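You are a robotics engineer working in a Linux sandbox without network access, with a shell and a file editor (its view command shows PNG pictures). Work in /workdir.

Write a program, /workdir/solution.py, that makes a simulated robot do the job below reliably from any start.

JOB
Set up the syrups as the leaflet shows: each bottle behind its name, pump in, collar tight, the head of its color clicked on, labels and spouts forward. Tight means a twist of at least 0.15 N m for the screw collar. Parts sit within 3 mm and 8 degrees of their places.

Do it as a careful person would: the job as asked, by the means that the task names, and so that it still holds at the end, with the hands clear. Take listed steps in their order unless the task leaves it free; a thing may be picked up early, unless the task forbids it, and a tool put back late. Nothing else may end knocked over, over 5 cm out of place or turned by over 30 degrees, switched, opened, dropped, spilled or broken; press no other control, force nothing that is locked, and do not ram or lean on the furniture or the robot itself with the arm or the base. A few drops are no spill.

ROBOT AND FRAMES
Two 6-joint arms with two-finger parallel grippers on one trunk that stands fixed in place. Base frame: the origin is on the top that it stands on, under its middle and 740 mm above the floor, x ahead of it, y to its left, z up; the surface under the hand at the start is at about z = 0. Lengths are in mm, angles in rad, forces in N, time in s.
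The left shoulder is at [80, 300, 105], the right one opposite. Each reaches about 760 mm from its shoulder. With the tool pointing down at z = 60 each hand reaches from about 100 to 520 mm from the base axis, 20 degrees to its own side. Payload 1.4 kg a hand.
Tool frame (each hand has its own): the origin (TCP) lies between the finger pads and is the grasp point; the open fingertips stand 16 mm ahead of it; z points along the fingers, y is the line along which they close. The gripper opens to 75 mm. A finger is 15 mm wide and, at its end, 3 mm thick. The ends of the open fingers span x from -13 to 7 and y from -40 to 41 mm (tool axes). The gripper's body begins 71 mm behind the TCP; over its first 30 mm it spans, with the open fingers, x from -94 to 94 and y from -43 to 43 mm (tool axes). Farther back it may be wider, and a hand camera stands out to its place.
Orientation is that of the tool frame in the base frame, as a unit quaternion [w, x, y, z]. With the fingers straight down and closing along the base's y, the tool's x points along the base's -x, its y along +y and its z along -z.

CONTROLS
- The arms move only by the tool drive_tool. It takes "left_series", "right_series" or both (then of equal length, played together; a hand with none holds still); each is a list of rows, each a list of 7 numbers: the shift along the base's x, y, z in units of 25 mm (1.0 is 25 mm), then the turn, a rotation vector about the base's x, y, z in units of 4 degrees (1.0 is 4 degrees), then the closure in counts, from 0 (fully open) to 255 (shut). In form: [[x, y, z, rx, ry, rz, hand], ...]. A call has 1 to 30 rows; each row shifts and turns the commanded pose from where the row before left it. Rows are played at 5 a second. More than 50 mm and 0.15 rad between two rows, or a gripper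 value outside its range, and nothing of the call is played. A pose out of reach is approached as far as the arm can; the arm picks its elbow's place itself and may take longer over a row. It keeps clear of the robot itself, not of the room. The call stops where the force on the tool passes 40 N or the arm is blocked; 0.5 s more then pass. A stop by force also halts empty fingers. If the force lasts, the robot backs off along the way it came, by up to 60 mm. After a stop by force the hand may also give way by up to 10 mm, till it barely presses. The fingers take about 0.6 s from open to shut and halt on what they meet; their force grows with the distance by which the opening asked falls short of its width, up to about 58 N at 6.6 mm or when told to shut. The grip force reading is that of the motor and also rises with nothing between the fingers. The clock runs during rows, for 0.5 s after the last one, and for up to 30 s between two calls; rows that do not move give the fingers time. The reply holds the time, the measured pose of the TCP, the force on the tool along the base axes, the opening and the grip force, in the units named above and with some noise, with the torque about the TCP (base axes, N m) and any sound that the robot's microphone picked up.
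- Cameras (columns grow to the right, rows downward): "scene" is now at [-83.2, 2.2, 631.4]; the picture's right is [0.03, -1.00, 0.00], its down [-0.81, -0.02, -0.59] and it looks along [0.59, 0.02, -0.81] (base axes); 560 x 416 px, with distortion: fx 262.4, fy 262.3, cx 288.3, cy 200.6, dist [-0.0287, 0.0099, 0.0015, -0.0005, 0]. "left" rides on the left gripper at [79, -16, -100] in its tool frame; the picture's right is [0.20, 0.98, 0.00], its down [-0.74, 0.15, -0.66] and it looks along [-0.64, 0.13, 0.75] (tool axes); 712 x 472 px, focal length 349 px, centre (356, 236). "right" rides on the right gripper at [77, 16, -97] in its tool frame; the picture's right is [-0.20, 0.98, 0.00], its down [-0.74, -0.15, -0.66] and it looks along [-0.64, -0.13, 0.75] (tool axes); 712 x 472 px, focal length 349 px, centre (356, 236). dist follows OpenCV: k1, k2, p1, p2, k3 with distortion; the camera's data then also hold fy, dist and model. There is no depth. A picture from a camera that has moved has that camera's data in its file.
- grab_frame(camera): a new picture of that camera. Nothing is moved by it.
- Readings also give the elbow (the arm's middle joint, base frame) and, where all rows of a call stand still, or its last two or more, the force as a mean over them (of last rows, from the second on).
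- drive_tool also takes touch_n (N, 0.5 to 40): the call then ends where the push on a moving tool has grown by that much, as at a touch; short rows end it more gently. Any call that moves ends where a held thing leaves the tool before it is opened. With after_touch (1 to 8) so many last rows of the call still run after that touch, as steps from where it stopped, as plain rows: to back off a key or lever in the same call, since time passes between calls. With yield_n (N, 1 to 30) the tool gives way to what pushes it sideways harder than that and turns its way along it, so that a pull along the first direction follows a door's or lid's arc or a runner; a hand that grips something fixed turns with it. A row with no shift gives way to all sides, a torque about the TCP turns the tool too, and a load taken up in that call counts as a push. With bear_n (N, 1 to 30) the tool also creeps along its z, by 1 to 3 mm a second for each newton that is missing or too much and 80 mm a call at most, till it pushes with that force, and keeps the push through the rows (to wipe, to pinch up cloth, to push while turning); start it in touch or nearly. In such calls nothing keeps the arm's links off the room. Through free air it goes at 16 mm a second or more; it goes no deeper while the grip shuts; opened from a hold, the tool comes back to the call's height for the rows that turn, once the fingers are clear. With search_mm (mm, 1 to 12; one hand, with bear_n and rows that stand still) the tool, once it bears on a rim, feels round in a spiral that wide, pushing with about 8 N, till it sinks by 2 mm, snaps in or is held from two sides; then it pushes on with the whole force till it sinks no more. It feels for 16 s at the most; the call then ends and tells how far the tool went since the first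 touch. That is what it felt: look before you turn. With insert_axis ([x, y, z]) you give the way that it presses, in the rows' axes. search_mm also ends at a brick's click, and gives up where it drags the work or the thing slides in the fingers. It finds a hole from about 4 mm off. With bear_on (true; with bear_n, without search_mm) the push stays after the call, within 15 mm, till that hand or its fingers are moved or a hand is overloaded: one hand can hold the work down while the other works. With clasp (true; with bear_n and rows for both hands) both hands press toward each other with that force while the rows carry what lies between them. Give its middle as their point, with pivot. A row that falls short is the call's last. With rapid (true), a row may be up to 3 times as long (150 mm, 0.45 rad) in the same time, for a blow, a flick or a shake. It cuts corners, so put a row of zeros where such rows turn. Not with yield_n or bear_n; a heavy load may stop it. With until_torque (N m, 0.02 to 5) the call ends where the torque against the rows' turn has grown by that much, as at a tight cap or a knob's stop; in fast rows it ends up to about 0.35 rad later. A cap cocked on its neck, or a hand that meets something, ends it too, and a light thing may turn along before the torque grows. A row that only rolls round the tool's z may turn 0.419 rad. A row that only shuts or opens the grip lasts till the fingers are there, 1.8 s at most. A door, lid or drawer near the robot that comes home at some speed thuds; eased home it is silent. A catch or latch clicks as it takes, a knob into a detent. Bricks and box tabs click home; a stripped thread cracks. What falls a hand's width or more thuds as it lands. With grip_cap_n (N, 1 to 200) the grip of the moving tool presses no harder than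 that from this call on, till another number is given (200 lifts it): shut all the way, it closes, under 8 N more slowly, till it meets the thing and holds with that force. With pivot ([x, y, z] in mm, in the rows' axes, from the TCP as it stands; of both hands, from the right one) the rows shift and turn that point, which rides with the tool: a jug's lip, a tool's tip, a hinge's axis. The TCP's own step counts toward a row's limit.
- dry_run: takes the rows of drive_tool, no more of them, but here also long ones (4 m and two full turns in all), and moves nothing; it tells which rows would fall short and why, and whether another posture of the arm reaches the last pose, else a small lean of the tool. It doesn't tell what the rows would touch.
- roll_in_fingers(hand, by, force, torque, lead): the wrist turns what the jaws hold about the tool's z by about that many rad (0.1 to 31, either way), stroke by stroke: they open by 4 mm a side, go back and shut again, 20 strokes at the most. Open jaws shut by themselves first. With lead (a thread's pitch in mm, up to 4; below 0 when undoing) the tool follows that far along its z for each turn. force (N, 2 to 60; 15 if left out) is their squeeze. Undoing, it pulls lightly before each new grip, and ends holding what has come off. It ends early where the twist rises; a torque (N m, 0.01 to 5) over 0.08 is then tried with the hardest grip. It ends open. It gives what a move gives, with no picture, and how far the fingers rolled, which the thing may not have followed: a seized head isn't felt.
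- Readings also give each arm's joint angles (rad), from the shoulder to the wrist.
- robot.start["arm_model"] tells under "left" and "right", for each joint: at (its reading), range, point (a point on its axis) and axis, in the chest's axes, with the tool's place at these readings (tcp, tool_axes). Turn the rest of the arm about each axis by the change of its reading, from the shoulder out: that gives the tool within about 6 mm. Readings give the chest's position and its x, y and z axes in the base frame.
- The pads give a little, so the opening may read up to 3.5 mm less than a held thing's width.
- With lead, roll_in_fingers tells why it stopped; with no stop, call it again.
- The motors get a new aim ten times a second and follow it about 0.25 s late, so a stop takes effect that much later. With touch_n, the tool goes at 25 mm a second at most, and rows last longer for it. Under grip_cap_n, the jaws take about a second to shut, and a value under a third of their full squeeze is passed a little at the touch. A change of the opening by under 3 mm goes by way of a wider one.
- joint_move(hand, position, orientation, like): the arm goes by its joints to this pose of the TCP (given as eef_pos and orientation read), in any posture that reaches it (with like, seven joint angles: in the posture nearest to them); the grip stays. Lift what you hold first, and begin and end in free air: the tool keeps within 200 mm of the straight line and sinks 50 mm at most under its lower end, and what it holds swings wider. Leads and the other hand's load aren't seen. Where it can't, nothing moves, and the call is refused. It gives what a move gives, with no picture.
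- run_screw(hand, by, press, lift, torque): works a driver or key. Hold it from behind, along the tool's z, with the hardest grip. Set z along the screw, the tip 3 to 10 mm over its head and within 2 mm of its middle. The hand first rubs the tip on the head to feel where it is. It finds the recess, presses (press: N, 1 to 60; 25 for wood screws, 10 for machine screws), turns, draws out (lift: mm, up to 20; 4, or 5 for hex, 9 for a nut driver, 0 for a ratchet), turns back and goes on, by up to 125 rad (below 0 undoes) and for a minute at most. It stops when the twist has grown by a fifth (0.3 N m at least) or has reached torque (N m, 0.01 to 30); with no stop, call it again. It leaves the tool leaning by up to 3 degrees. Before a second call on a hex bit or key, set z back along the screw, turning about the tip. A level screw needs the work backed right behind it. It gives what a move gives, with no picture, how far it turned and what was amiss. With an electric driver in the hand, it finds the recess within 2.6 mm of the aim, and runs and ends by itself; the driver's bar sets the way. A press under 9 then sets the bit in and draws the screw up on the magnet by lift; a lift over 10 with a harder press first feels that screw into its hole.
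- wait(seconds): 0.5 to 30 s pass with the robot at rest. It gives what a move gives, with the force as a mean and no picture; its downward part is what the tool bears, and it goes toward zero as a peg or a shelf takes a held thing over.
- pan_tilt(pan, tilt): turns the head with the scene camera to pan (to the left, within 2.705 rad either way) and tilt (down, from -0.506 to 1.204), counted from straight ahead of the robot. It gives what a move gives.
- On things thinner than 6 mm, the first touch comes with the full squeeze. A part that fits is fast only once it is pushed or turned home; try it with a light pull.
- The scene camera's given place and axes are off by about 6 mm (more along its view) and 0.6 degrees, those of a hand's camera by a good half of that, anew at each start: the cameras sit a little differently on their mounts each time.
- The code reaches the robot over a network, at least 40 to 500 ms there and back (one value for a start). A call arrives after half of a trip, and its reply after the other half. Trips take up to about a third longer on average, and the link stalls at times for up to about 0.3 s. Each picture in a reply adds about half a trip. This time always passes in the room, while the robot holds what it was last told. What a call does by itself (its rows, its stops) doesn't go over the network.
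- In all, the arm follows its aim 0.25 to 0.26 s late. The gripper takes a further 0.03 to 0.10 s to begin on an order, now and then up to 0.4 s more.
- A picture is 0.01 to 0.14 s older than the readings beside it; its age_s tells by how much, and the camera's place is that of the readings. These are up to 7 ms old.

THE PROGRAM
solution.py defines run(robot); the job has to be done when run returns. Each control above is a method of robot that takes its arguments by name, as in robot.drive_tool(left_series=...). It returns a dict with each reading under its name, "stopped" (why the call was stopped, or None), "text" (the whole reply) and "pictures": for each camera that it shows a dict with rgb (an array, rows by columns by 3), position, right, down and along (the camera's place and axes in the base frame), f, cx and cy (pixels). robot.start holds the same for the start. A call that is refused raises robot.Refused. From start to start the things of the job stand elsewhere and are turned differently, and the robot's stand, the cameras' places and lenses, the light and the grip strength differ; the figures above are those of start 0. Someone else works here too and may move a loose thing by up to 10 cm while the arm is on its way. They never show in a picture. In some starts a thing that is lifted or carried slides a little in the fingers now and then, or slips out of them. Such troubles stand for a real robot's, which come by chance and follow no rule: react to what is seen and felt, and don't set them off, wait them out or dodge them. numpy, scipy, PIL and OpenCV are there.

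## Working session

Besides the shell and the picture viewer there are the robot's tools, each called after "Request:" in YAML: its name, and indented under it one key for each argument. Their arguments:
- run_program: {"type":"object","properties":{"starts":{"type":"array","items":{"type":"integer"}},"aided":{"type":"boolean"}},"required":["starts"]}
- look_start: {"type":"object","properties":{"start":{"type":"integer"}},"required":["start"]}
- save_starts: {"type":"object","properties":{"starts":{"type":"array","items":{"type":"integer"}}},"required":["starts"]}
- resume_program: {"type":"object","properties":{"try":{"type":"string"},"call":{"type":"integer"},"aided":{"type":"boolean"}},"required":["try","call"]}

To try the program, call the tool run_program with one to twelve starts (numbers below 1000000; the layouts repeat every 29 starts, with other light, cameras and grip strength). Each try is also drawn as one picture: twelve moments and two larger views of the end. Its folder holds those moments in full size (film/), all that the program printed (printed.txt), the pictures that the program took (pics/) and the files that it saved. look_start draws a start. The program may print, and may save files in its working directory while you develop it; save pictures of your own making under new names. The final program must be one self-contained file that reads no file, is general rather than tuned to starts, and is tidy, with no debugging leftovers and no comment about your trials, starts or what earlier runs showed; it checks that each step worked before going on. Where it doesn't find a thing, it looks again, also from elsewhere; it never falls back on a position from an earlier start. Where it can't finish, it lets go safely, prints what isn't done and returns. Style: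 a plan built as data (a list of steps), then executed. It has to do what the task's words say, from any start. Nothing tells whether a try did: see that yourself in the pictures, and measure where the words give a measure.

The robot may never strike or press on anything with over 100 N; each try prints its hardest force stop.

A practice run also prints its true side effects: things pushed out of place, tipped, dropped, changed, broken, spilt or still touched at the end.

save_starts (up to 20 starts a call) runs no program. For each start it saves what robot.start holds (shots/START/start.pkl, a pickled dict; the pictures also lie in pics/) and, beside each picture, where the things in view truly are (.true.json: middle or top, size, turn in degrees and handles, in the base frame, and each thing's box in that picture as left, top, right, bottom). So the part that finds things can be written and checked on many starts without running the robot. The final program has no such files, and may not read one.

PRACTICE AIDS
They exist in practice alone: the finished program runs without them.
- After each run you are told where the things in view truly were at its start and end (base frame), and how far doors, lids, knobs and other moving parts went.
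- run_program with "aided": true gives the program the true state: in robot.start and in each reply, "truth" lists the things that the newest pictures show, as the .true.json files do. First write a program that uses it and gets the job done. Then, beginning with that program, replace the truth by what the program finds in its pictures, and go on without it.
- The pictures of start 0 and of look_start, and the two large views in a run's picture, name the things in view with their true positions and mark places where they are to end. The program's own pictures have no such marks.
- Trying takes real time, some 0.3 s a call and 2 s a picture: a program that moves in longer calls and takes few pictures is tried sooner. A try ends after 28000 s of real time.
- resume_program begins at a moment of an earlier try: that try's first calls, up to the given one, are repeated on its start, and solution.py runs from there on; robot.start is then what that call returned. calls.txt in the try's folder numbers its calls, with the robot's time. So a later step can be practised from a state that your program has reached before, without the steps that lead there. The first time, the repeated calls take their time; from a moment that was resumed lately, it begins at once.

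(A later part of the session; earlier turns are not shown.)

```bash
cd /workdir; cat src/45_space.py src/50_arm.py
```

```text
# ------------------------------------------------------------------ solids

@dataclass(frozen=True)
class Block:
    """A prism about its middle: half its sizes, and the radius of its upright edges."""
    pose: Pose
    half: np.ndarray
    rounding: float = 0.0

    def placed(self, pose):
        return Block(pose @ self.pose, self.half, self.rounding)


def box(x, y, z):
    low, high = np.array([x, y, z], float).T
    return Block(Pose((low + high) / 2), (high - low) / 2)


def drum(radius, low, high, x=0.0, y=0.0):
    return Block(Pose(vec(x, y, (low + high) / 2)), vec(radius, radius, (high - low) / 2), radius)


def outline_spheres(blocks):
    """Small spheres (x, y, z, radius) spread over the blocks' sides."""
    ring = np.array([toward(a) for a in np.arange(6) * np.pi / 3])
    points = np.vstack([block.pose(ring * block.half + z * UP) for block in blocks
                        for z in np.linspace(-1, 1, int(block.half[2] / 11) + 2) * block.half[2]])
    return np.column_stack([points, np.full(len(points), 2.0)])


class Solids:
    """Blocks and spheres, packed for many questions at once."""

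    def __init__(self, blocks, spheres=()):
        self.middles = np.array([b.pose.p for b in blocks], np.float32)
        self.axes = np.array([b.pose.R for b in blocks], np.float32)
        self.halves = np.array([b.half for b in blocks], np.float32)[:, None]
        self.roundings = np.array([b.rounding for b in blocks], np.float32)[:, None]
        self.spheres = np.reshape(spheres, (-1, 4))

    def _local(self, points):
        return (np.asarray(points, np.float32) - self.middles[:, None]) @ self.axes

    def distance(self, points):
        """From each point to the nearest solid; below zero inside."""
        x, y, z = np.moveaxis(abs(self._local(points)) - self.halves, 2, 0)

        def outside(a, b):
            return np.hypot(np.maximum(a, 0), np.maximum(b, 0)) + np.minimum(np.maximum(a, b), 0)

        nearest = outside(outside(x + self.roundings, y + self.roundings) - self.roundings, z).min(0)
        return np.minimum(nearest, sphere_distance(points, self.spheres))

    def hide(self, view, points):
        """Which points lie in a block or behind a block or an arm, as a view shows them."""
        eye = view.camera.p
        start = self._local(eye[None])
        ray = self._local(points) - start
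        ray[abs(ray) < 1e-4] = 1e-4
        a, b = (-self.halves - start) / ray, (self.halves - start) / ray
        enter, leave = np.maximum(np.minimum(a, b).max(2), 0), np.minimum(np.maximum(a, b).min(2), 1)
        flat = ray[..., :2]
        closest = np.clip(-(start[..., :2] * flat).sum(2) / (flat ** 2).sum(2), enter, leave)
        in_drum = norm(start[..., :2] + closest[..., None] * flat) < self.roundings
        hidden = ((enter < leave) & (in_drum | (self.roundings == 0))).any(0)
        ray, centres = points - eye, view.arms[:, None, :3] - eye
        closest = np.clip((centres * ray).sum(2) / (ray ** 2).sum(1), 0, 1)
        return hidden | (norm(centres - closest[..., None] * ray) < view.arms[:, 3:] + 2).any(0)


def sphere_distance(points, spheres):
    if not len(spheres):
        return np.full(len(points), 1e3)
    return (cdist(points, spheres[:, :3]) - spheres[:, 3]).min(1)


# Spheres (x, y, z, radius) in the tool frame; a finger's y counts from its inner face.
FINGER_SPHERES = np.array([
    (3, 1.5, 13, 3), (-4, 1.5, 13, 3), (2, 2, 4, 4), (-9, 2, 4, 4),
    (1, 3, -6, 5), (-9, 3, -6, 5), (-19, 2, -6, 5), (-1, 5, -18, 7), (-14, 4, -18, 7), (-28, 3, -18, 7),
    (-3, 9, -33, 10), (-20, 7, -33, 10), (-38, 5, -33, 10),
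    (-6, 13, -52, 14), (-30, 12, -52, 14), (-55, 10, -52, 14), (-74, 10, -63, 13)])
PALM_SPHERES = np.array([(x, y, -74, 16) for x in (-7, -31, -55, -79) for y in (-35, -12, 12, 35)]
                        + [(-44, 0, z, 35) for z in (-105, -135, -170)]
                        + [(x, 0, -98, 16) for x in (0, 24, 48)], float)
FINGERTIPS = 8          # the first spheres of a body, which may come close to the table
UPPER_ARM_SPHERES = 5   # its last ones


def body_spheres(model, q, opening):
    """The true pose of the tool, and spheres that hold the whole arm."""
    tool, (_, shoulder, elbow, wrist, hand, _), axes = chain(np.zeros(3), q + model.errors[:6])
    finger = FINGER_SPHERES + (0, opening / 2, 0, 0)
    on_tool = np.vstack([np.stack([finger, finger * (1, -1, 1, 1)], 1).reshape(-1, 4), PALM_SPHERES,
                         np.r_[model.mount()((0, 0, -12)), 22]])
    rise = elbow + FOREARM_RISE * unit(np.cross(wrist - elbow, axes[2]))
    links = ([(hand - 52 * axes[4], 40), (wrist, 46), ((wrist + hand) / 2 - 38 * axes[4], 42)]
             + [(wrist + t * (rise - wrist), 38 + 8 * t) for t in (0.2, 0.4, 0.6, 0.8, 0.95)] + [(elbow, 62)]
             + [(shoulder + t * (elbow - shoulder), 42) for t in (0, 0.2, 0.4, 0.6, 0.8)])
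    foot = model.foot()
    centres = foot(np.vstack([tool(on_tool[:, :3]), [centre for centre, _ in links]]))
    return foot @ tool, np.column_stack([centres, np.r_[on_tool[:, 3], [r for _, r in links]]])


HAND_SPHERES = 2 * len(FINGER_SPHERES) + len(PALM_SPHERES) + 1
JOINT_TRAVEL = vec(420, 420, 380, 240, 190, 110)    # about how far a joint moves the hand, mm a radian
FLIGHT_MARGIN = 24.0


def leaned_to_reach(model, pose, room=4 * DEG):
    """The pose with its fingers leaned away from the shoulder just enough to be in reach."""
    axis = unit(np.cross(pose.p - model.base, UP))
    for lean in np.arange(0, 75, 4) * DEG:
        leaned = pose.nudged(np.r_[0, 0, 0, lean * axis])
        if joint_room(model.motors_for(leaned)) > room:
            return leaned
    return None


class Space:
    """The room that an arm has among solids. load: the blocks it holds, in its tool frame."""

    def __init__(self, model, solids, opening, load=(), most_lean=np.pi):
        self.model, self.solids, self.opening = model, solids, opening
        self.load = outline_spheres(load) if load else np.zeros((0, 4))
        self.load_up = load[0].pose.R[:, 2] if load else UP
        self.most_lean = most_lean

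    def gaps(self, q):
        """The clearance of each sphere of the arm and its load."""
        tool, spheres = body_spheres(self.model, q, self.opening)
        upper_arm = spheres[-UPPER_ARM_SPHERES:]
        spheres = np.vstack([spheres[:HAND_SPHERES], np.c_[tool(self.load[:, :3]), self.load[:, 3]],
                             spheres[HAND_SPHERES:-UPPER_ARM_SPHERES], upper_arm[3:]])
        gaps = self.solids.distance(spheres[:, :3])
        gaps[FINGERTIPS:] = np.minimum(gaps, spheres[:, 2])[FINGERTIPS:]
        carried = HAND_SPHERES + len(self.load)
        gaps[:carried] = np.minimum(gaps[:carried], sphere_distance(spheres[:carried, :3], upper_arm))
        upset = (tool.R @ self.load_up)[2] < np.cos(self.most_lean) - 1e-6
        return gaps - spheres[:, 3] - 1e3 * upset

    def strain(self, poses, least_gap=0.0, least_room=3.5 * DEG):
        """A cost that grows as poses near a solid or a joint's end; infinite where they meet one."""
        room, gaps = np.pi, 1e3
        for pose in poses:
            q = self.model.motors_for(pose)
            room = min(room, joint_room(q))
            if room < least_room:
                return np.inf
            gaps = np.minimum(gaps, self.gaps(q))
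            if gaps.min() < least_gap:
                return np.inf
        return np.sqrt(np.exp(-gaps / 4).sum()) + 2 * np.exp(-room / (5 * DEG))

    def _waypoint(self, start, goal, random):
        share = np.clip(random.uniform(-0.3, 1.3), 0, 1)
        pose = self.model.tool(start + share * (goal - start))
        size = random.choice([0.3, 0.6, 1.2])
        back = unit((self.model.base - pose.p) * (1, 1, 0)) * random.uniform(-20, 150)
        shift = back + np.r_[random.normal(0, 45, 2), random.uniform(-30, 190)]
        pose = pose.nudged(size * np.r_[shift, 0, 0, random.normal(0, 0.4)])
        pose = leaned_to_reach(self.model, pose, 2 * DEG)
        return None if pose is None else self.model.motors_for(pose)

    def route(self, start, goal):
        """Closely spaced joint angles from start to goal that keep clear of everything; or None."""
        ends = [(q, self.gaps(q) - 1.5) for q in (start, goal)]

        def free(q):
            needed = np.min([gaps + 0.12 * norm((q - end) * JOINT_TRAVEL) for end, gaps in ends], 0)
            return (self.gaps(q) >= np.minimum(needed, margin)).all()

        def leg(a, b):
            return np.linspace(a, b, int(norm((b - a) * JOINT_TRAVEL) / 14) + 2)[1:]

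        random, nodes = np.random.default_rng(0), [start, goal]
        for pose in map(self.model.tool, (start, goal)):
            ways_out = map(self.model.motors_for, (backed(pose, 60), pose.shifted(60 * UP)))
            nodes += [q for q in ways_out if joint_room(q) > 0]
        for margin, count in ((FLIGHT_MARGIN, 0), (FLIGHT_MARGIN, 120), (12, 250)):
            nodes += [q for q in (self._waypoint(start, goal, random) for _ in range(count))
                      if q is not None and free(q)]
            lengths, passed = cdist(nodes * JOINT_TRAVEL, nodes * JOINT_TRAVEL) + 25, set()
            lengths **= 1.1
            for _ in range(500):
                before = dijkstra(lengths, indices=1, return_predecessors=True)[1]
                if before[0] < 0:
                    break
                legs = [(0, before[0])]
                while legs[-1][1] != 1:
                    legs.append((legs[-1][1], before[legs[-1][1]]))
                for a, b in set(legs) - passed:
                    if all(map(free, random.permutation(leg(nodes[a], nodes[b])))):
                        passed.add((a, b))
                    else:
                        lengths[a, b] = lengths[b, a] = 0
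                if passed.issuperset(legs):
                    return np.vstack([leg(nodes[a], nodes[b]) for a, b in legs])
        return None


# ------------------------------------------------------------------ motion

FULL_OPENING = 75.0
ROW_UNITS = vec(25, 25, 25, 4 * DEG, 4 * DEG, 4 * DEG)
ROW_TURN = 0.12
STICTION = vec(0.08, 0.05, 0.08, 0.4, 0.4, 0.4) * DEG   # how far a moving joint trails its order


def between(start, goal, count):
    gap = start.gap_to(goal)
    return [start.nudged(gap * t) for t in np.linspace(0, 1, count + 1)[1:]]


def paced(path, step):
    """Rows along a path of close poses, at most step mm apart, that start and stop gently."""
    gaps = np.array([a.gap_to(b) for a, b in zip(path, path[1:])])
    marks = np.cumsum(np.r_[0, np.maximum(norm(gaps[:, :3]) / step, norm(gaps[:, 3:]) / ROW_TURN) + 1e-6])
    count = int(np.ceil(marks[-1] + min(2.0, 2 * marks[-1])))
    speeds = np.minimum(np.minimum(np.arange(1, count + 1), np.arange(count, 0, -1)), 3)
    places = np.interp(np.cumsum(speeds) / speeds.sum() * marks[-1], marks, np.arange(len(path)))
    whole = np.minimum(places.astype(int), len(gaps) - 1)
    return [path[k].nudged(gaps[k] * (t - k)) for k, t in zip(whole, places)]


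class Link:
    """The robot with its latest readings."""

    def __init__(self, robot):
        self.robot, self.reading = robot, robot.start
        self.snaps = 0

    def call(self, control, **arguments):
        try:
            reply = getattr(self.robot, control)(**arguments)
        except self.robot.Refused as refusal:
            raise Failure(f"{control} was refused: {refusal}") from refusal
        if "clock" in reply:
            self.reading = reply
        self.snaps += bool(re.search(r"heard:.*(snap|click)", reply["text"]))
        return reply


class Arm:
    """Moves one hand by its true pose, as the arm's model gives it."""

    def __init__(self, link, hand):
        self.link, self.hand = link, hand
        self.side = 1 if hand == "left" else -1
        self.model = ArmModel(link.reading, hand)
        self.closure = 0
        self.take_reading_as_order()

    def take_reading_as_order(self):
        self.order, self.aimed, self.drag = read_pose(self.link.reading, self.hand), self.q, np.zeros(6)

    def read(self, name):
        return np.array(self.link.reading[f"{self.hand}_{name}"])

    @property
    def opening(self):
        return float(self.read("gripper_width"))

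    @property
    def q(self):
        return solve_joints(self.model.base, read_pose(self.link.reading, self.hand))

    @property
    def pose(self):
        return self.model.tool(self.q)

    @property
    def aim(self):
        return self.model.tool(self.aimed)

    def spheres(self, pose=None, opening=None):
        q = self.q if pose is None else self.model.motors_for(pose)
        if q is None:
            raise Failure(f"a pose is out of the {self.hand} arm's reach")
        return body_spheres(self.model, q, opening or self.opening)[1]

    def give(self):
        """The shift and turn of the aim that make the blocked hand press down by one newton more."""
        tool, points, axes = chain(self.model.base, self.q)
        slopes = np.hstack([np.cross(axes, tool.p - points), axes])
        return -(slopes[:, 2] / STIFFNESS) @ slopes

    def _row(self, q):
        self.drag = np.clip(self.drag + (q - self.aimed) / (0.15 * DEG), -1, 1)
        before, self.aimed = self.order, q
        self.order = chain(self.model.base, q + self.drag * STICTION)[0]
        return (before.gap_to(self.order) / ROW_UNITS).tolist() + [self.closure]

    def play(self, poses, **options):
        """Send poses as rows; a stop of any kind ends the motion."""
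        angles = [self.model.motors_for(pose) for pose in poses]
        if min(map(joint_room, angles)) < min(0, joint_room(self.aimed) - 0.005):
            raise Failure(f"a pose is out of the {self.hand} arm's reach")
        for first in range(0, len(angles), 30):
            rows = [self._row(q) for q in angles[first:first + 30]]
            reply = self.link.call("drive_tool", **{self.hand + "_series": rows}, **options)
            if reply["stopped"] or "out of reach" in reply["text"]:
                self.take_reading_as_order()
                raise Failure(f"the {self.hand} arm stopped: {reply['stopped'] or 'out of reach'}")

    def follow(self, path, step=30, rest=1):
        rows = paced([self.aim] + path, step)
        self.play(rows + rows[-1:] * rest)

    def line(self, goal, step=15, rest=1):
        self.follow([goal], step, rest)

    def shift(self, by, step=15, rest=1):
        self.line(self.aim.shifted(by), step, rest)

    def settle(self, goal, tolerance=0.7, point=np.zeros(3), step=15, tries=7):
        """Steer by the readings until a point of the tool frame is where the goal puts it."""
        for attempt in range(tries):
            gap = self.pose.gap_to(goal)
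            miss = goal(point) - self.pose(point)
            if norm(miss * (1, 1, 0.6)) < tolerance and norm(gap[3:]) < 1.2 * DEG:
                break
            if attempt and norm(gap[3:]) < 1.2 * DEG:
                gap = np.r_[miss, 0, 0, 0]
            self.line(self.aim.nudged(gap * (0.65 if norm(miss) < 4 else 1)), step)
        return goal(point) - self.pose(point)

    def open(self, width=FULL_OPENING):
        closure = int(np.clip(255 * (1 - width / FULL_OPENING), 0, 255))
        if closure != self.closure:
            self.closure = closure
            self.play([self.aim] * 2)

    def shut(self, force):
        self.closure = 255
        self.play([self.aim] * 3, grip_cap_n=force)
        return self.opening

    def look(self):
        picture = self.link.call("grab_frame", camera=self.hand)["pictures"][self.hand]
        return self.model.view(picture, self.opening)
```

```bash
cd /workdir; cat src/55_things.py src/60_world.py
```

```text
# ------------------------------------------------------------------ things

LEAFLET_LEAN = np.arctan2(LEAFLET_DEPTH, LEAFLET_HEIGHT)
BLOCKS = {
    "bottle": [drum(BOTTLE_RADIUS, 0, 120), drum(21, 120, 133), drum(NECK_RADIUS, 133, BOTTLE_HEIGHT)],
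    "pump": [drum(3, 0, 78), drum(9, 78, PUMP_FLANGE), drum(13, PUMP_FLANGE, PUMP_FLANGE + 2),
             drum(7, PUMP_FLANGE, PUMP_BOSS), drum(4, PUMP_BOSS, PUMP_LENGTH)],
    "collar": [drum(COLLAR_RADIUS, 0, COLLAR_HEIGHT)],
    "head": [drum(HEAD_RADIUS, 0, HEAD_HEIGHT), box((-SPOUT_LENGTH, -10), (-3.5, 3.5), (11, 22))],
    "rack": [box((BOARD_FRONT, BOARD_BACK), (-BOARD_HALF, BOARD_HALF), (0, BOARD_TOP)),
             Block(Pose(vec(-42, 0, 23), rot_y(45 * DEG)), vec(4, 158, 14))]
    + [drum(CUP_RADIUS + 1, BOARD_TOP, CUP_RIM, *cup_offset(slot)[:2]) for slot in range(4)],
    "stand": [box((-TRAY_HALF, TRAY_HALF), (-STAND_HALF, STAND_HALF), (0, 5)),
              box((-SHELF_HALF, SHELF_HALF), (-STAND_HALF, STAND_HALF), (STAND_TOP - 5, STAND_TOP))]
    + [box((-SHELF_HALF, SHELF_HALF), (y - 3, y + 3), (0, STAND_TOP)) for y in (-107.5, 107.5)],
    "leaflet": [Block(Pose(vec(LEAFLET_DEPTH / 2 + 5, 0, LEAFLET_HEIGHT / 2), rot_y(LEAFLET_LEAN)),
                      vec(8, LEAFLET_HALF, np.hypot(LEAFLET_DEPTH, LEAFLET_HEIGHT) / 2)),
                box((0, 195), (-LEAFLET_HALF, LEAFLET_HALF), (0, 5))],
}


def hole_pose(hole):
    return standing(0, (1.5 - hole) * PUMP_SPACING, STAND_TOP - PUMP_FLANGE)


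class Thing:
    """A thing on the table, or in a host that takes it along: another thing or a hand."""

    def __init__(self, kind, shape, flavour=""):
        self.kind, self.shape, self.flavour = kind, shape, flavour
        self.has_corners = kind not in ("bottle", "pump", "collar")
        self.host, self.local = None, standing(0, 0)
        self.names = ()         # of a rack: the flavours on its tags
        self.sealed = False     # of a bottle: whether its collar is tight

    def __str__(self):
        return f"{self.flavour} {self.kind}".strip()

    @property
    def pose(self):
        return self.host.pose @ self.local if self.host else self.local

    @pose.setter
    def pose(self, pose):
        self.local = self.host.pose.inverse() @ pose if self.host else pose

    def hand_to(self, host):
        pose = self.pose
        self.host = host
        self.pose = pose

    def rides_on(self, host):
        return self.host is host or isinstance(self.host, Thing) and self.host.rides_on(host)

    def blocks(self, pose=None):
        pose = pose or self.pose
        return [block.placed(pose) for block in BLOCKS[self.kind]]


# ----------------------------------------------------------------- finding

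TABLE_LOW, TABLE_HIGH = vec(70, -630), vec(700, 630)
SURE = 0.33     # the share of a shape's edges that has to show


def nearest_views(views, shape, pose, count):
    """The views that show most of a shape, and from closest."""
    def worth(view):
        points = drawn_edges(view, shape, pose)[0]
        return view.shows(view.project(points)).mean() / norm(points.mean(0) - view.camera.p)

    worths = np.array([worth(view) for view in views])
    return [views[k] for k in np.argsort(-worths)[:count] if worths[k] > 0]


def presence(shape, pose, views, solids):
    """How well a shape's edges show at a pose (0 to 1), and how much of it the views hold in all."""
    total = np.sum([edge_evidence(v, shape, pose, 2.5, solids.hide) for v in views] + [[[0], [0]]], 0)
    return total[0, 0] / (total[1, 0] + 0.15), total[1, 0]


def search(shape, views, solids, yaws=(0.0,), step=6.0, low=TABLE_LOW, high=TABLE_HIGH, rise=0.0):
    """Where a shape stands on the table: (presence, pose) of each likely place, the best first.

    rise: how far the table's height may be off."""
    side = 18
    shifts = step * (np.mgrid[:side, :side, :1].reshape(3, -1).T - (side / 2, side / 2, 0))
    tiles = [np.arange(a, b, side * step) + side * step / 2 for a, b in zip(low, high)]
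    guesses = []
    for x, y in itertools.product(*tiles):
        places = vec(x, y, 0) + shifts
        free = (solids.distance(places + 12 * UP) > 8) & (places[:, :2] <= high).all(1)
        worths = np.array([v.shows(v.project(places + 30 * UP)).mean() / norm(v.camera.p - (x, y, 0))
                           for v in views])
        near = [views[k] for k in np.argsort(-worths)[:6] if worths[k] > 0]
        for yaw in yaws if near else ():
            met, seen = np.sum([edge_evidence(v, shape, standing(x, y, 0, yaw), 0.7 * step, solids.hide, shifts)
                                for v in near], 0)
            scores = free * met / (seen + 0.4)
            guesses += [(scores[k], standing(*places[k], yaw)) for k in np.argsort(-scores)[:12]]
    tried, found = [], []
    for score, guess in sorted(guesses, key=lambda entry: -entry[0]):
        if score < 0.2 or len(tried) == 10:
            break
        if all(norm(guess.p - other.p) > 3 * step for other in tried):
            tried.append(guess)
            near = nearest_views(views, shape, guess, 6)
            if near:
                spread = (step, step, rise, 0, 0, 4 * (len(yaws) > 1))
                pose = fit_shape(shape, guess, spread, near, hidden=solids.hide).pose
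                found.append((presence(shape, pose, near, solids)[0], pose))
    found.sort(key=lambda entry: -entry[0])
    return [(score, pose) for k, (score, pose) in enumerate(found)
            if all(norm((pose.p - other.p)[:2]) > 22 for _, other in found[:k])]


def spout_yaw(head, views, solids):
    yaws = np.arange(0, 360, 5) * DEG
    shape, views = spout_shape(head.flavour), nearest_views(views, head.shape, head.pose, 5)
    return yaws[np.argmax([presence(shape, standing(*head.pose.p, yaw), views, solids)[0] for yaw in yaws])]


def label_yaw(bottle, views, solids):
    """A bottle's yaw from where its sleeve shows and where the label covers it, and the doubt left."""
    angles = np.arange(360) * DEG
    around = np.array([toward(a) for a in angles])
    votes = np.zeros(360)
    for view in views:
        rings = bottle.pose(np.outer((91, 78, 64, 52), UP))[:, None] + BOTTLE_RADIUS * around
        pixels = view.project(rings)
        sleeve = view.sample(bottle.flavour, pixels)
        seen = view.shows(pixels) & ~solids.hide(view, rings.reshape(-1, 3)).reshape(4, -1)
        to_eye = view.camera.p - rings[2]
        weight = ramp((unit(to_eye) * around).sum(1), 0.2, 0.7) * (200 / norm(to_eye)) ** 2
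        votes += weight * seen[0] * (seen[1:] * (sleeve[0] * (1 - sleeve[1:]) - sleeve[1:])).mean(0)
    covered = abs(wrap(angles[:, None] + np.pi - angles)) < LABEL_HALF
    scores = covered @ votes
    likely = angles[scores >= scores.max() - max(0.8 * abs(votes).max(), 1e-6)]
    yaw = np.angle(np.exp(1j * likely).sum())
    return yaw, abs(wrap(likely - yaw)).max()


def tag_names(rack, views):
    """The flavours on the rack's tags, from left to right."""
    x, z = np.mean([TAG_FOOT, TAG_TOP], 0)
    spots = rack([[cup_offset(slot) + (x + d, y, z + d) for y in range(-30, 31, 10) for d in (-6, 6)]
                  for slot in range(4)])
    seen = {name: sum((v.sample(name, v.project(spots)) * v.shows(v.project(spots))).sum(1) for v in views)
            for name in FLAVOURS}
    return max(itertools.permutations(FLAVOURS),
               key=lambda names: sum(seen[name][slot] for slot, name in enumerate(names)))


# ------------------------------------------------------------------- world

SAFE_HEIGHT = 235.0
# Poses of the left hand above everything, mirrored for the right one:
# bearing and distance from the arm's base, tilt, and heading counted from that bearing.
REST = (65, 230, 0, 0)
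SURVEY = ((40, 390, 0, -85), (55, 220, 0, -105), (30, 170, 0, 0), (5, 200, 0, 80), (-50, 230, 0, 105),
          (-52, 400, 0, 75), (-48, 400, 28, 30), (-40, 420, 58, 10), (-62, 380, 0, -75),
          (-15, 340, 0, -90), (0, 340, 48, -20), (-60, 330, 62, 45), (-50, 150, 0, -10), (-10, 160, 0, -10))
# For the search: the grid's step, and the yaws to try in degrees.
SEARCHES = {"bottle": (7, [0]), "collar": (6, [0]), "head": (6, [0]), "rack": (10, range(-24, 25, 4)),
            "stand": (10, range(-50, 51, 5)), "leaflet": (12, range(-18, 19, 3))}
OUTLINES = {"bottle": sleeve_shape, "head": head_body_shape}


class World:
    """The arms and what is known of the things round them."""

    def __init__(self, robot):
        self.link = Link(robot)
        self.arms = [Arm(self.link, hand) for hand in ("left", "right")]
        self.things = []
        self.fixed = [drum(50, 0, 80), drum(35, 80, 300, -30)]
        for arm in self.arms:
            x, y, _ = arm.model.base
            self.fixed += [box((x - 40, x + 40), (y - 103, y + 103), (0, 6)), drum(55, 0, 130, x, y),
                           box((-900, 900), sorted((700 * arm.side, 900 * arm.side)), (0, 900))]
        self.unseen = [box((100, 900), (-900, 900), (0, 180)), box((480, 900), (-900, 900), (0, 280))]
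        self.head_camera_error = Pose(np.zeros(3))
        self.open_views = {}

    def other(self, arm):
        return self.arms[arm is self.arms[0]]

    def every(self, kind):
        return [thing for thing in self.things if thing.kind == kind]

    def the(self, kind, flavour=""):
        for thing in self.every(kind):
            if thing.flavour == flavour:
                return thing
        raise Failure(f"the {flavour} {kind} was not found".replace("  ", " "))

    def part_of(self, host, kind=None):
        return next((t for t in self.things if t.host is host and kind in (None, t.kind)), None)

    def with_riders(self, thing):
        return [thing] + [t for t in self.things if t.rides_on(thing)]

    def solids(self, without=(), more=(), spheres=()):
        blocks = [block for thing in self.things if thing not in without for block in thing.blocks()]
        return Solids(self.fixed + self.unseen + blocks + list(more), spheres)

    def space(self, arm, alone=False):
        """The room for an arm as it is now, with what it holds."""
        held = self.part_of(arm)
        solids = self.solids([held], spheres=() if alone else self.other(arm).spheres())
        if held is None:
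            return Space(arm.model, solids, arm.opening)
        most_lean = held.pose.lean + 8 * DEG if held.kind == "bottle" else np.pi
        return Space(arm.model, solids, arm.opening, held.blocks(held.local), most_lean)

    # ---- moving about

    def travel(self, arm, pose, may_send_away=True):
        """Take a hand to a pose round whatever is in the way, sending the other one off if need be."""
        goal = arm.model.motors_for(pose)
        if joint_room(goal) < 0:
            raise Failure(f"a place is out of the {arm.hand} arm's reach")
        if norm((goal - arm.aimed) * JOINT_TRAVEL) < 1:
            return
        if may_send_away:
            self.make_room(arm, [pose], 8)
        route = self.space(arm).route(arm.aimed, goal)
        if route is not None:
            arm.follow([arm.model.tool(q) for q in route], 26 if self.part_of(arm) else 35, 2)
        elif may_send_away:
            self.park(self.other(arm), False)
            self.travel(arm, pose, False)
        else:
            raise Failure(f"the {arm.hand} arm has no free way")

    def make_room(self, arm, poses, margin=25):
        other = self.other(arm)
        spheres = np.vstack([arm.spheres(pose) for pose in poses])
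        if (sphere_distance(spheres[:, :3], other.spheres()) - spheres[:, 3]).min() < margin:
            self.park(other, False)

    def park(self, arm, may_send_away=True):
        self.travel(arm, self.high_pose(arm, *REST), may_send_away)

    @staticmethod
    def high_pose(arm, angle, distance, tilt, heading):
        point = arm.model.base * (1, 1, 0) + distance * toward(arm.side * angle * DEG) + SAFE_HEIGHT * UP
        return leaned_to_reach(arm.model, tool_pose(point, arm.side * (angle + heading) * DEG, tilt * DEG))

    # ---- looking

    def look(self, arm):
        view = arm.look()
        view.arms = np.vstack([self.other(arm).spheres(), arm.spheres()[-UPPER_ARM_SPHERES:]])
        return view

    def overview(self):
        picture = self.link.call("grab_frame", camera="scene")["pictures"]["scene"]
        view = View(picture, self.head_camera_error @ read_camera(picture))
        view.arms = np.vstack([arm.spheres() for arm in self.arms])
        return view

    def aim_camera(self, arm, marks, subjects, liked, keep_off=()):
        """Take a hand to where its camera has some marks in plain sight.

        liked: the headings to look along; keep_off: spheres where the other arm will be."""
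        template, mount = self.open_views[arm], arm.model.mount()
        keep_off = np.vstack([np.reshape(keep_off, (-1, 4)), self.other(arm).spheres()])
        space = Space(arm.model, self.solids(spheres=keep_off), FULL_OPENING)
        screens, middle = self.solids(subjects), marks.mean(0)
        poses = [arm.aim]
        for heading, tilt, distance, drop in itertools.product(
                range(-130, 131, 13), range(5, 96, 15), (190, 240, 310), (0, 30)):
            tool = tool_pose(middle, heading * DEG, tilt * DEG)
            poses.append(tool.shifted(-tool.R @ (mount.p + distance * unit(vec(drop - 10, 0, 0) - mount.p))))
        options = []
        for pose in poses:
            q, camera = arm.model.motors_for(pose), pose @ mount
            if joint_room(q) > 3 * DEG:
                framed = template.shows(template.project(marks, camera))
                off = abs(wrap(bearing(middle - camera.p) - np.array(liked))).min()
                way = norm((q - arm.aimed) * JOINT_TRAVEL)
                cost = 1.5 * off ** 2 + norm(middle - camera.p) / 250 + way / 3000 + 0.1 * (way > 1)
                options.append((cost + 4 * (1 - framed.mean()), framed, pose))
        best, least = None, np.inf
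        for cost, framed, pose in sorted(options, key=lambda option: option[0]):
            if cost >= least:
                break
            hidden = screens.hide(SimpleNamespace(camera=pose @ mount, arms=keep_off), marks)
            cost += 4 * (framed & hidden).mean() + 2 * space.strain([pose], 14)
            if cost < least and (framed & ~hidden).mean() > 0.3:
                best, least = pose, cost
        if best is None:
            return False
        arm.open()
        self.travel(arm, best, self.part_of(self.other(arm)) is None)
        return True

    # ---- knowing where things are

    def survey(self):
        """Look at the whole table with both hands, calibrate them, and find everything."""
        for arm in self.arms:
            pose = arm.pose
            arm.follow([leaned_to_reach(arm.model, pose.shifted(z * UP))
                        for z in np.linspace(0, SAFE_HEIGHT - pose.p[2], 5)[1:]], 25)
        self.link.call("pan_tilt", pan=0.0, tilt=0.95)
        views = self.tour(SURVEY)
        calibration = Calibration([arm.model for arm in self.arms], views)
        unseen, self.unseen = self.unseen, []
        try:
            self.find_all(views, calibration)
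        finally:
            self.unseen = unseen
        self.unseen = [box((max(self.the("leaflet").pose.p[0] + 200,
                                *(t.pose.p[0] + 60 for t in self.things)), 1200), (-900, 900), (0, 900))]
        view, origin = self.overview(), Pose(np.zeros(3))
        fit = fit_shape(joined_shape(self.things, origin), origin, (12, 12, 12, 1, 1, 1), [view],
                        (14, 12, 9, 6, 4, 3, 2), Solids(self.fixed).hide, Pose(view.camera.p))
        self.head_camera_error = fit.pose.inverse()

    def tour(self, stops):
        views = []
        self.park(self.arms[1])
        for arm in self.arms:
            for stop in stops:
                self.travel(arm, self.high_pose(arm, *stop))
                views.append(self.look(arm))
            self.open_views[arm] = views[-1]
            self.park(arm)
        return views

    def find_all(self, views, calibration):
        def add(kind, shape, flavour="", count=1, rise=0.0):
            for pose in self.places_of(Thing(kind, shape, flavour), views, rise=rise)[:count]:
                self.things.append(Thing(kind, shape, flavour))
                self.things[-1].pose = pose

        for name in FLAVOURS:
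            add("bottle", bottle_shape(name), name, rise=10)
        add("rack", rack_shape(["colour"] * 4), rise=10)
        rack = self.the("rack")
        rack.names = tag_names(rack.pose, views)
        rack.shape = rack_shape(rack.names)
        calibration.anchor(self.things)
        add("leaflet", leaflet_shape)
        add("stand", stand_shape)
        add("collar", collar_shape, count=4)
        for name in FLAVOURS:
            add("head", head_shape(name), name)
        for thing in self.things:
            self.find_front(thing, views)
        calibration.anchor(self.things)
        for stand in self.every("stand"):
            for hole in range(4):
                self.things.append(Thing("pump", pump_shape))
                self.things[-1].host, self.things[-1].local = stand, hole_pose(hole)

    def places_of(self, thing, views, within=None, rise=0.0, least=SURE):
        """Where a thing may stand, the likeliest place first; within so many mm of where it was."""
        step, yaws = SEARCHES[thing.kind]
        shape = OUTLINES[thing.kind](thing.flavour) if thing.kind in OUTLINES else thing.shape
        region = (thing.pose.p[:2] - within, thing.pose.p[:2] + within) if within else (TABLE_LOW, TABLE_HIGH)
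        found = search(shape, views, self.solids(self.with_riders(thing)),
                       thing.pose.yaw + np.array(yaws) * DEG, step, *region, rise)
        return [pose for score, pose in found if score > least]

    def find_front(self, thing, views):
        """Find which way a head's spout or a bottle's label points. Gives the doubt left."""
        solids, doubt = self.solids([thing]), 0.0
        if thing.kind == "head":
            guess = standing(*thing.pose.p, spout_yaw(thing, views, solids))
            yaw = fit_shape(thing.shape, guess, (1, 1, 1, 0, 0, 5), nearest_views(views, thing.shape, guess, 5),
                            (5, 3, 2), solids.hide).pose.yaw - thing.pose.yaw
        elif thing.kind == "bottle":
            yaw, doubt = label_yaw(thing, views, solids)
            yaw -= thing.pose.yaw
        else:
            return doubt
        thing.pose = thing.pose.swung(yaw, thing.pose.p)
        return doubt

    def sighted(self, things, views, spread=(3, 3, 1, 0, 0, 2), reaches=(9, 6, 4, 3, 2)):
        """The pose of the first of some things that sit together, as views show it; or None."""
        first, solids = things[0], self.solids(things)
        shape = joined_shape(things, first.pose)
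        spread = (*spread[:5], spread[5] * first.has_corners)
        pose = fit_shape(shape, first.pose, spread, views, reaches, solids.hide).pose
        return pose if presence(shape, pose, views, solids)[0] > 0.25 else None

    def take_stock(self, view):
        """Look for whatever is no longer where it should show in a view. Gives what has moved."""
        moved = []
        for thing in [t for t in self.things if t.host is None and t.kind in SEARCHES]:
            solids = self.solids([thing])
            score, seen = presence(thing.shape, thing.pose, [view], solids)
            if seen < 0.4 or score > 0.45 or view.tool and norm(thing.pose.p - view.camera.p) > 450:
                continue
            nearby = fit_shape(thing.shape, thing.pose, (3, 3, 2, 0, 0, 0), [view], (5, 3, 2), solids.hide).pose
            if norm(nearby.p - thing.pose.p) < 7:
                score = max(score, presence(thing.shape, nearby, [view], solids)[0])
            places = self.places_of(thing, [view], 125, least=max(0.42, score + 0.2)) if score < 0.4 else []
            if places and norm(places[0].p - thing.pose.p) > 7:
                print(f"The {thing} has been moved.")
                thing.pose = places[0]
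                moved.append(thing)
        return moved

    def hunt(self, thing):
        """Find a thing again that is not where it was, looking from ever more places."""
        views = []
        for arm in sorted(self.arms, key=lambda arm: norm(arm.model.base - thing.pose.p)):
            marks = thing.pose.p * (1, 1, 0) + [70 * toward(a) + 20 * UP for a in range(6)]
            if self.aim_camera(arm, marks, [thing], [bearing(thing.pose.p - arm.model.base)]):
                views.append(self.look(arm))
            self.park(arm)
        places = self.places_of(thing, views + [self.overview()], 160)
        if not places:
            views += self.tour(SURVEY)
            places = self.places_of(thing, views)
        if not places:
            self.things = [t for t in self.things if t not in self.with_riders(thing)]
            raise Failure(f"the {thing} is nowhere to be seen")
        thing.pose = places[0]
        self.find_front(thing, views)
```

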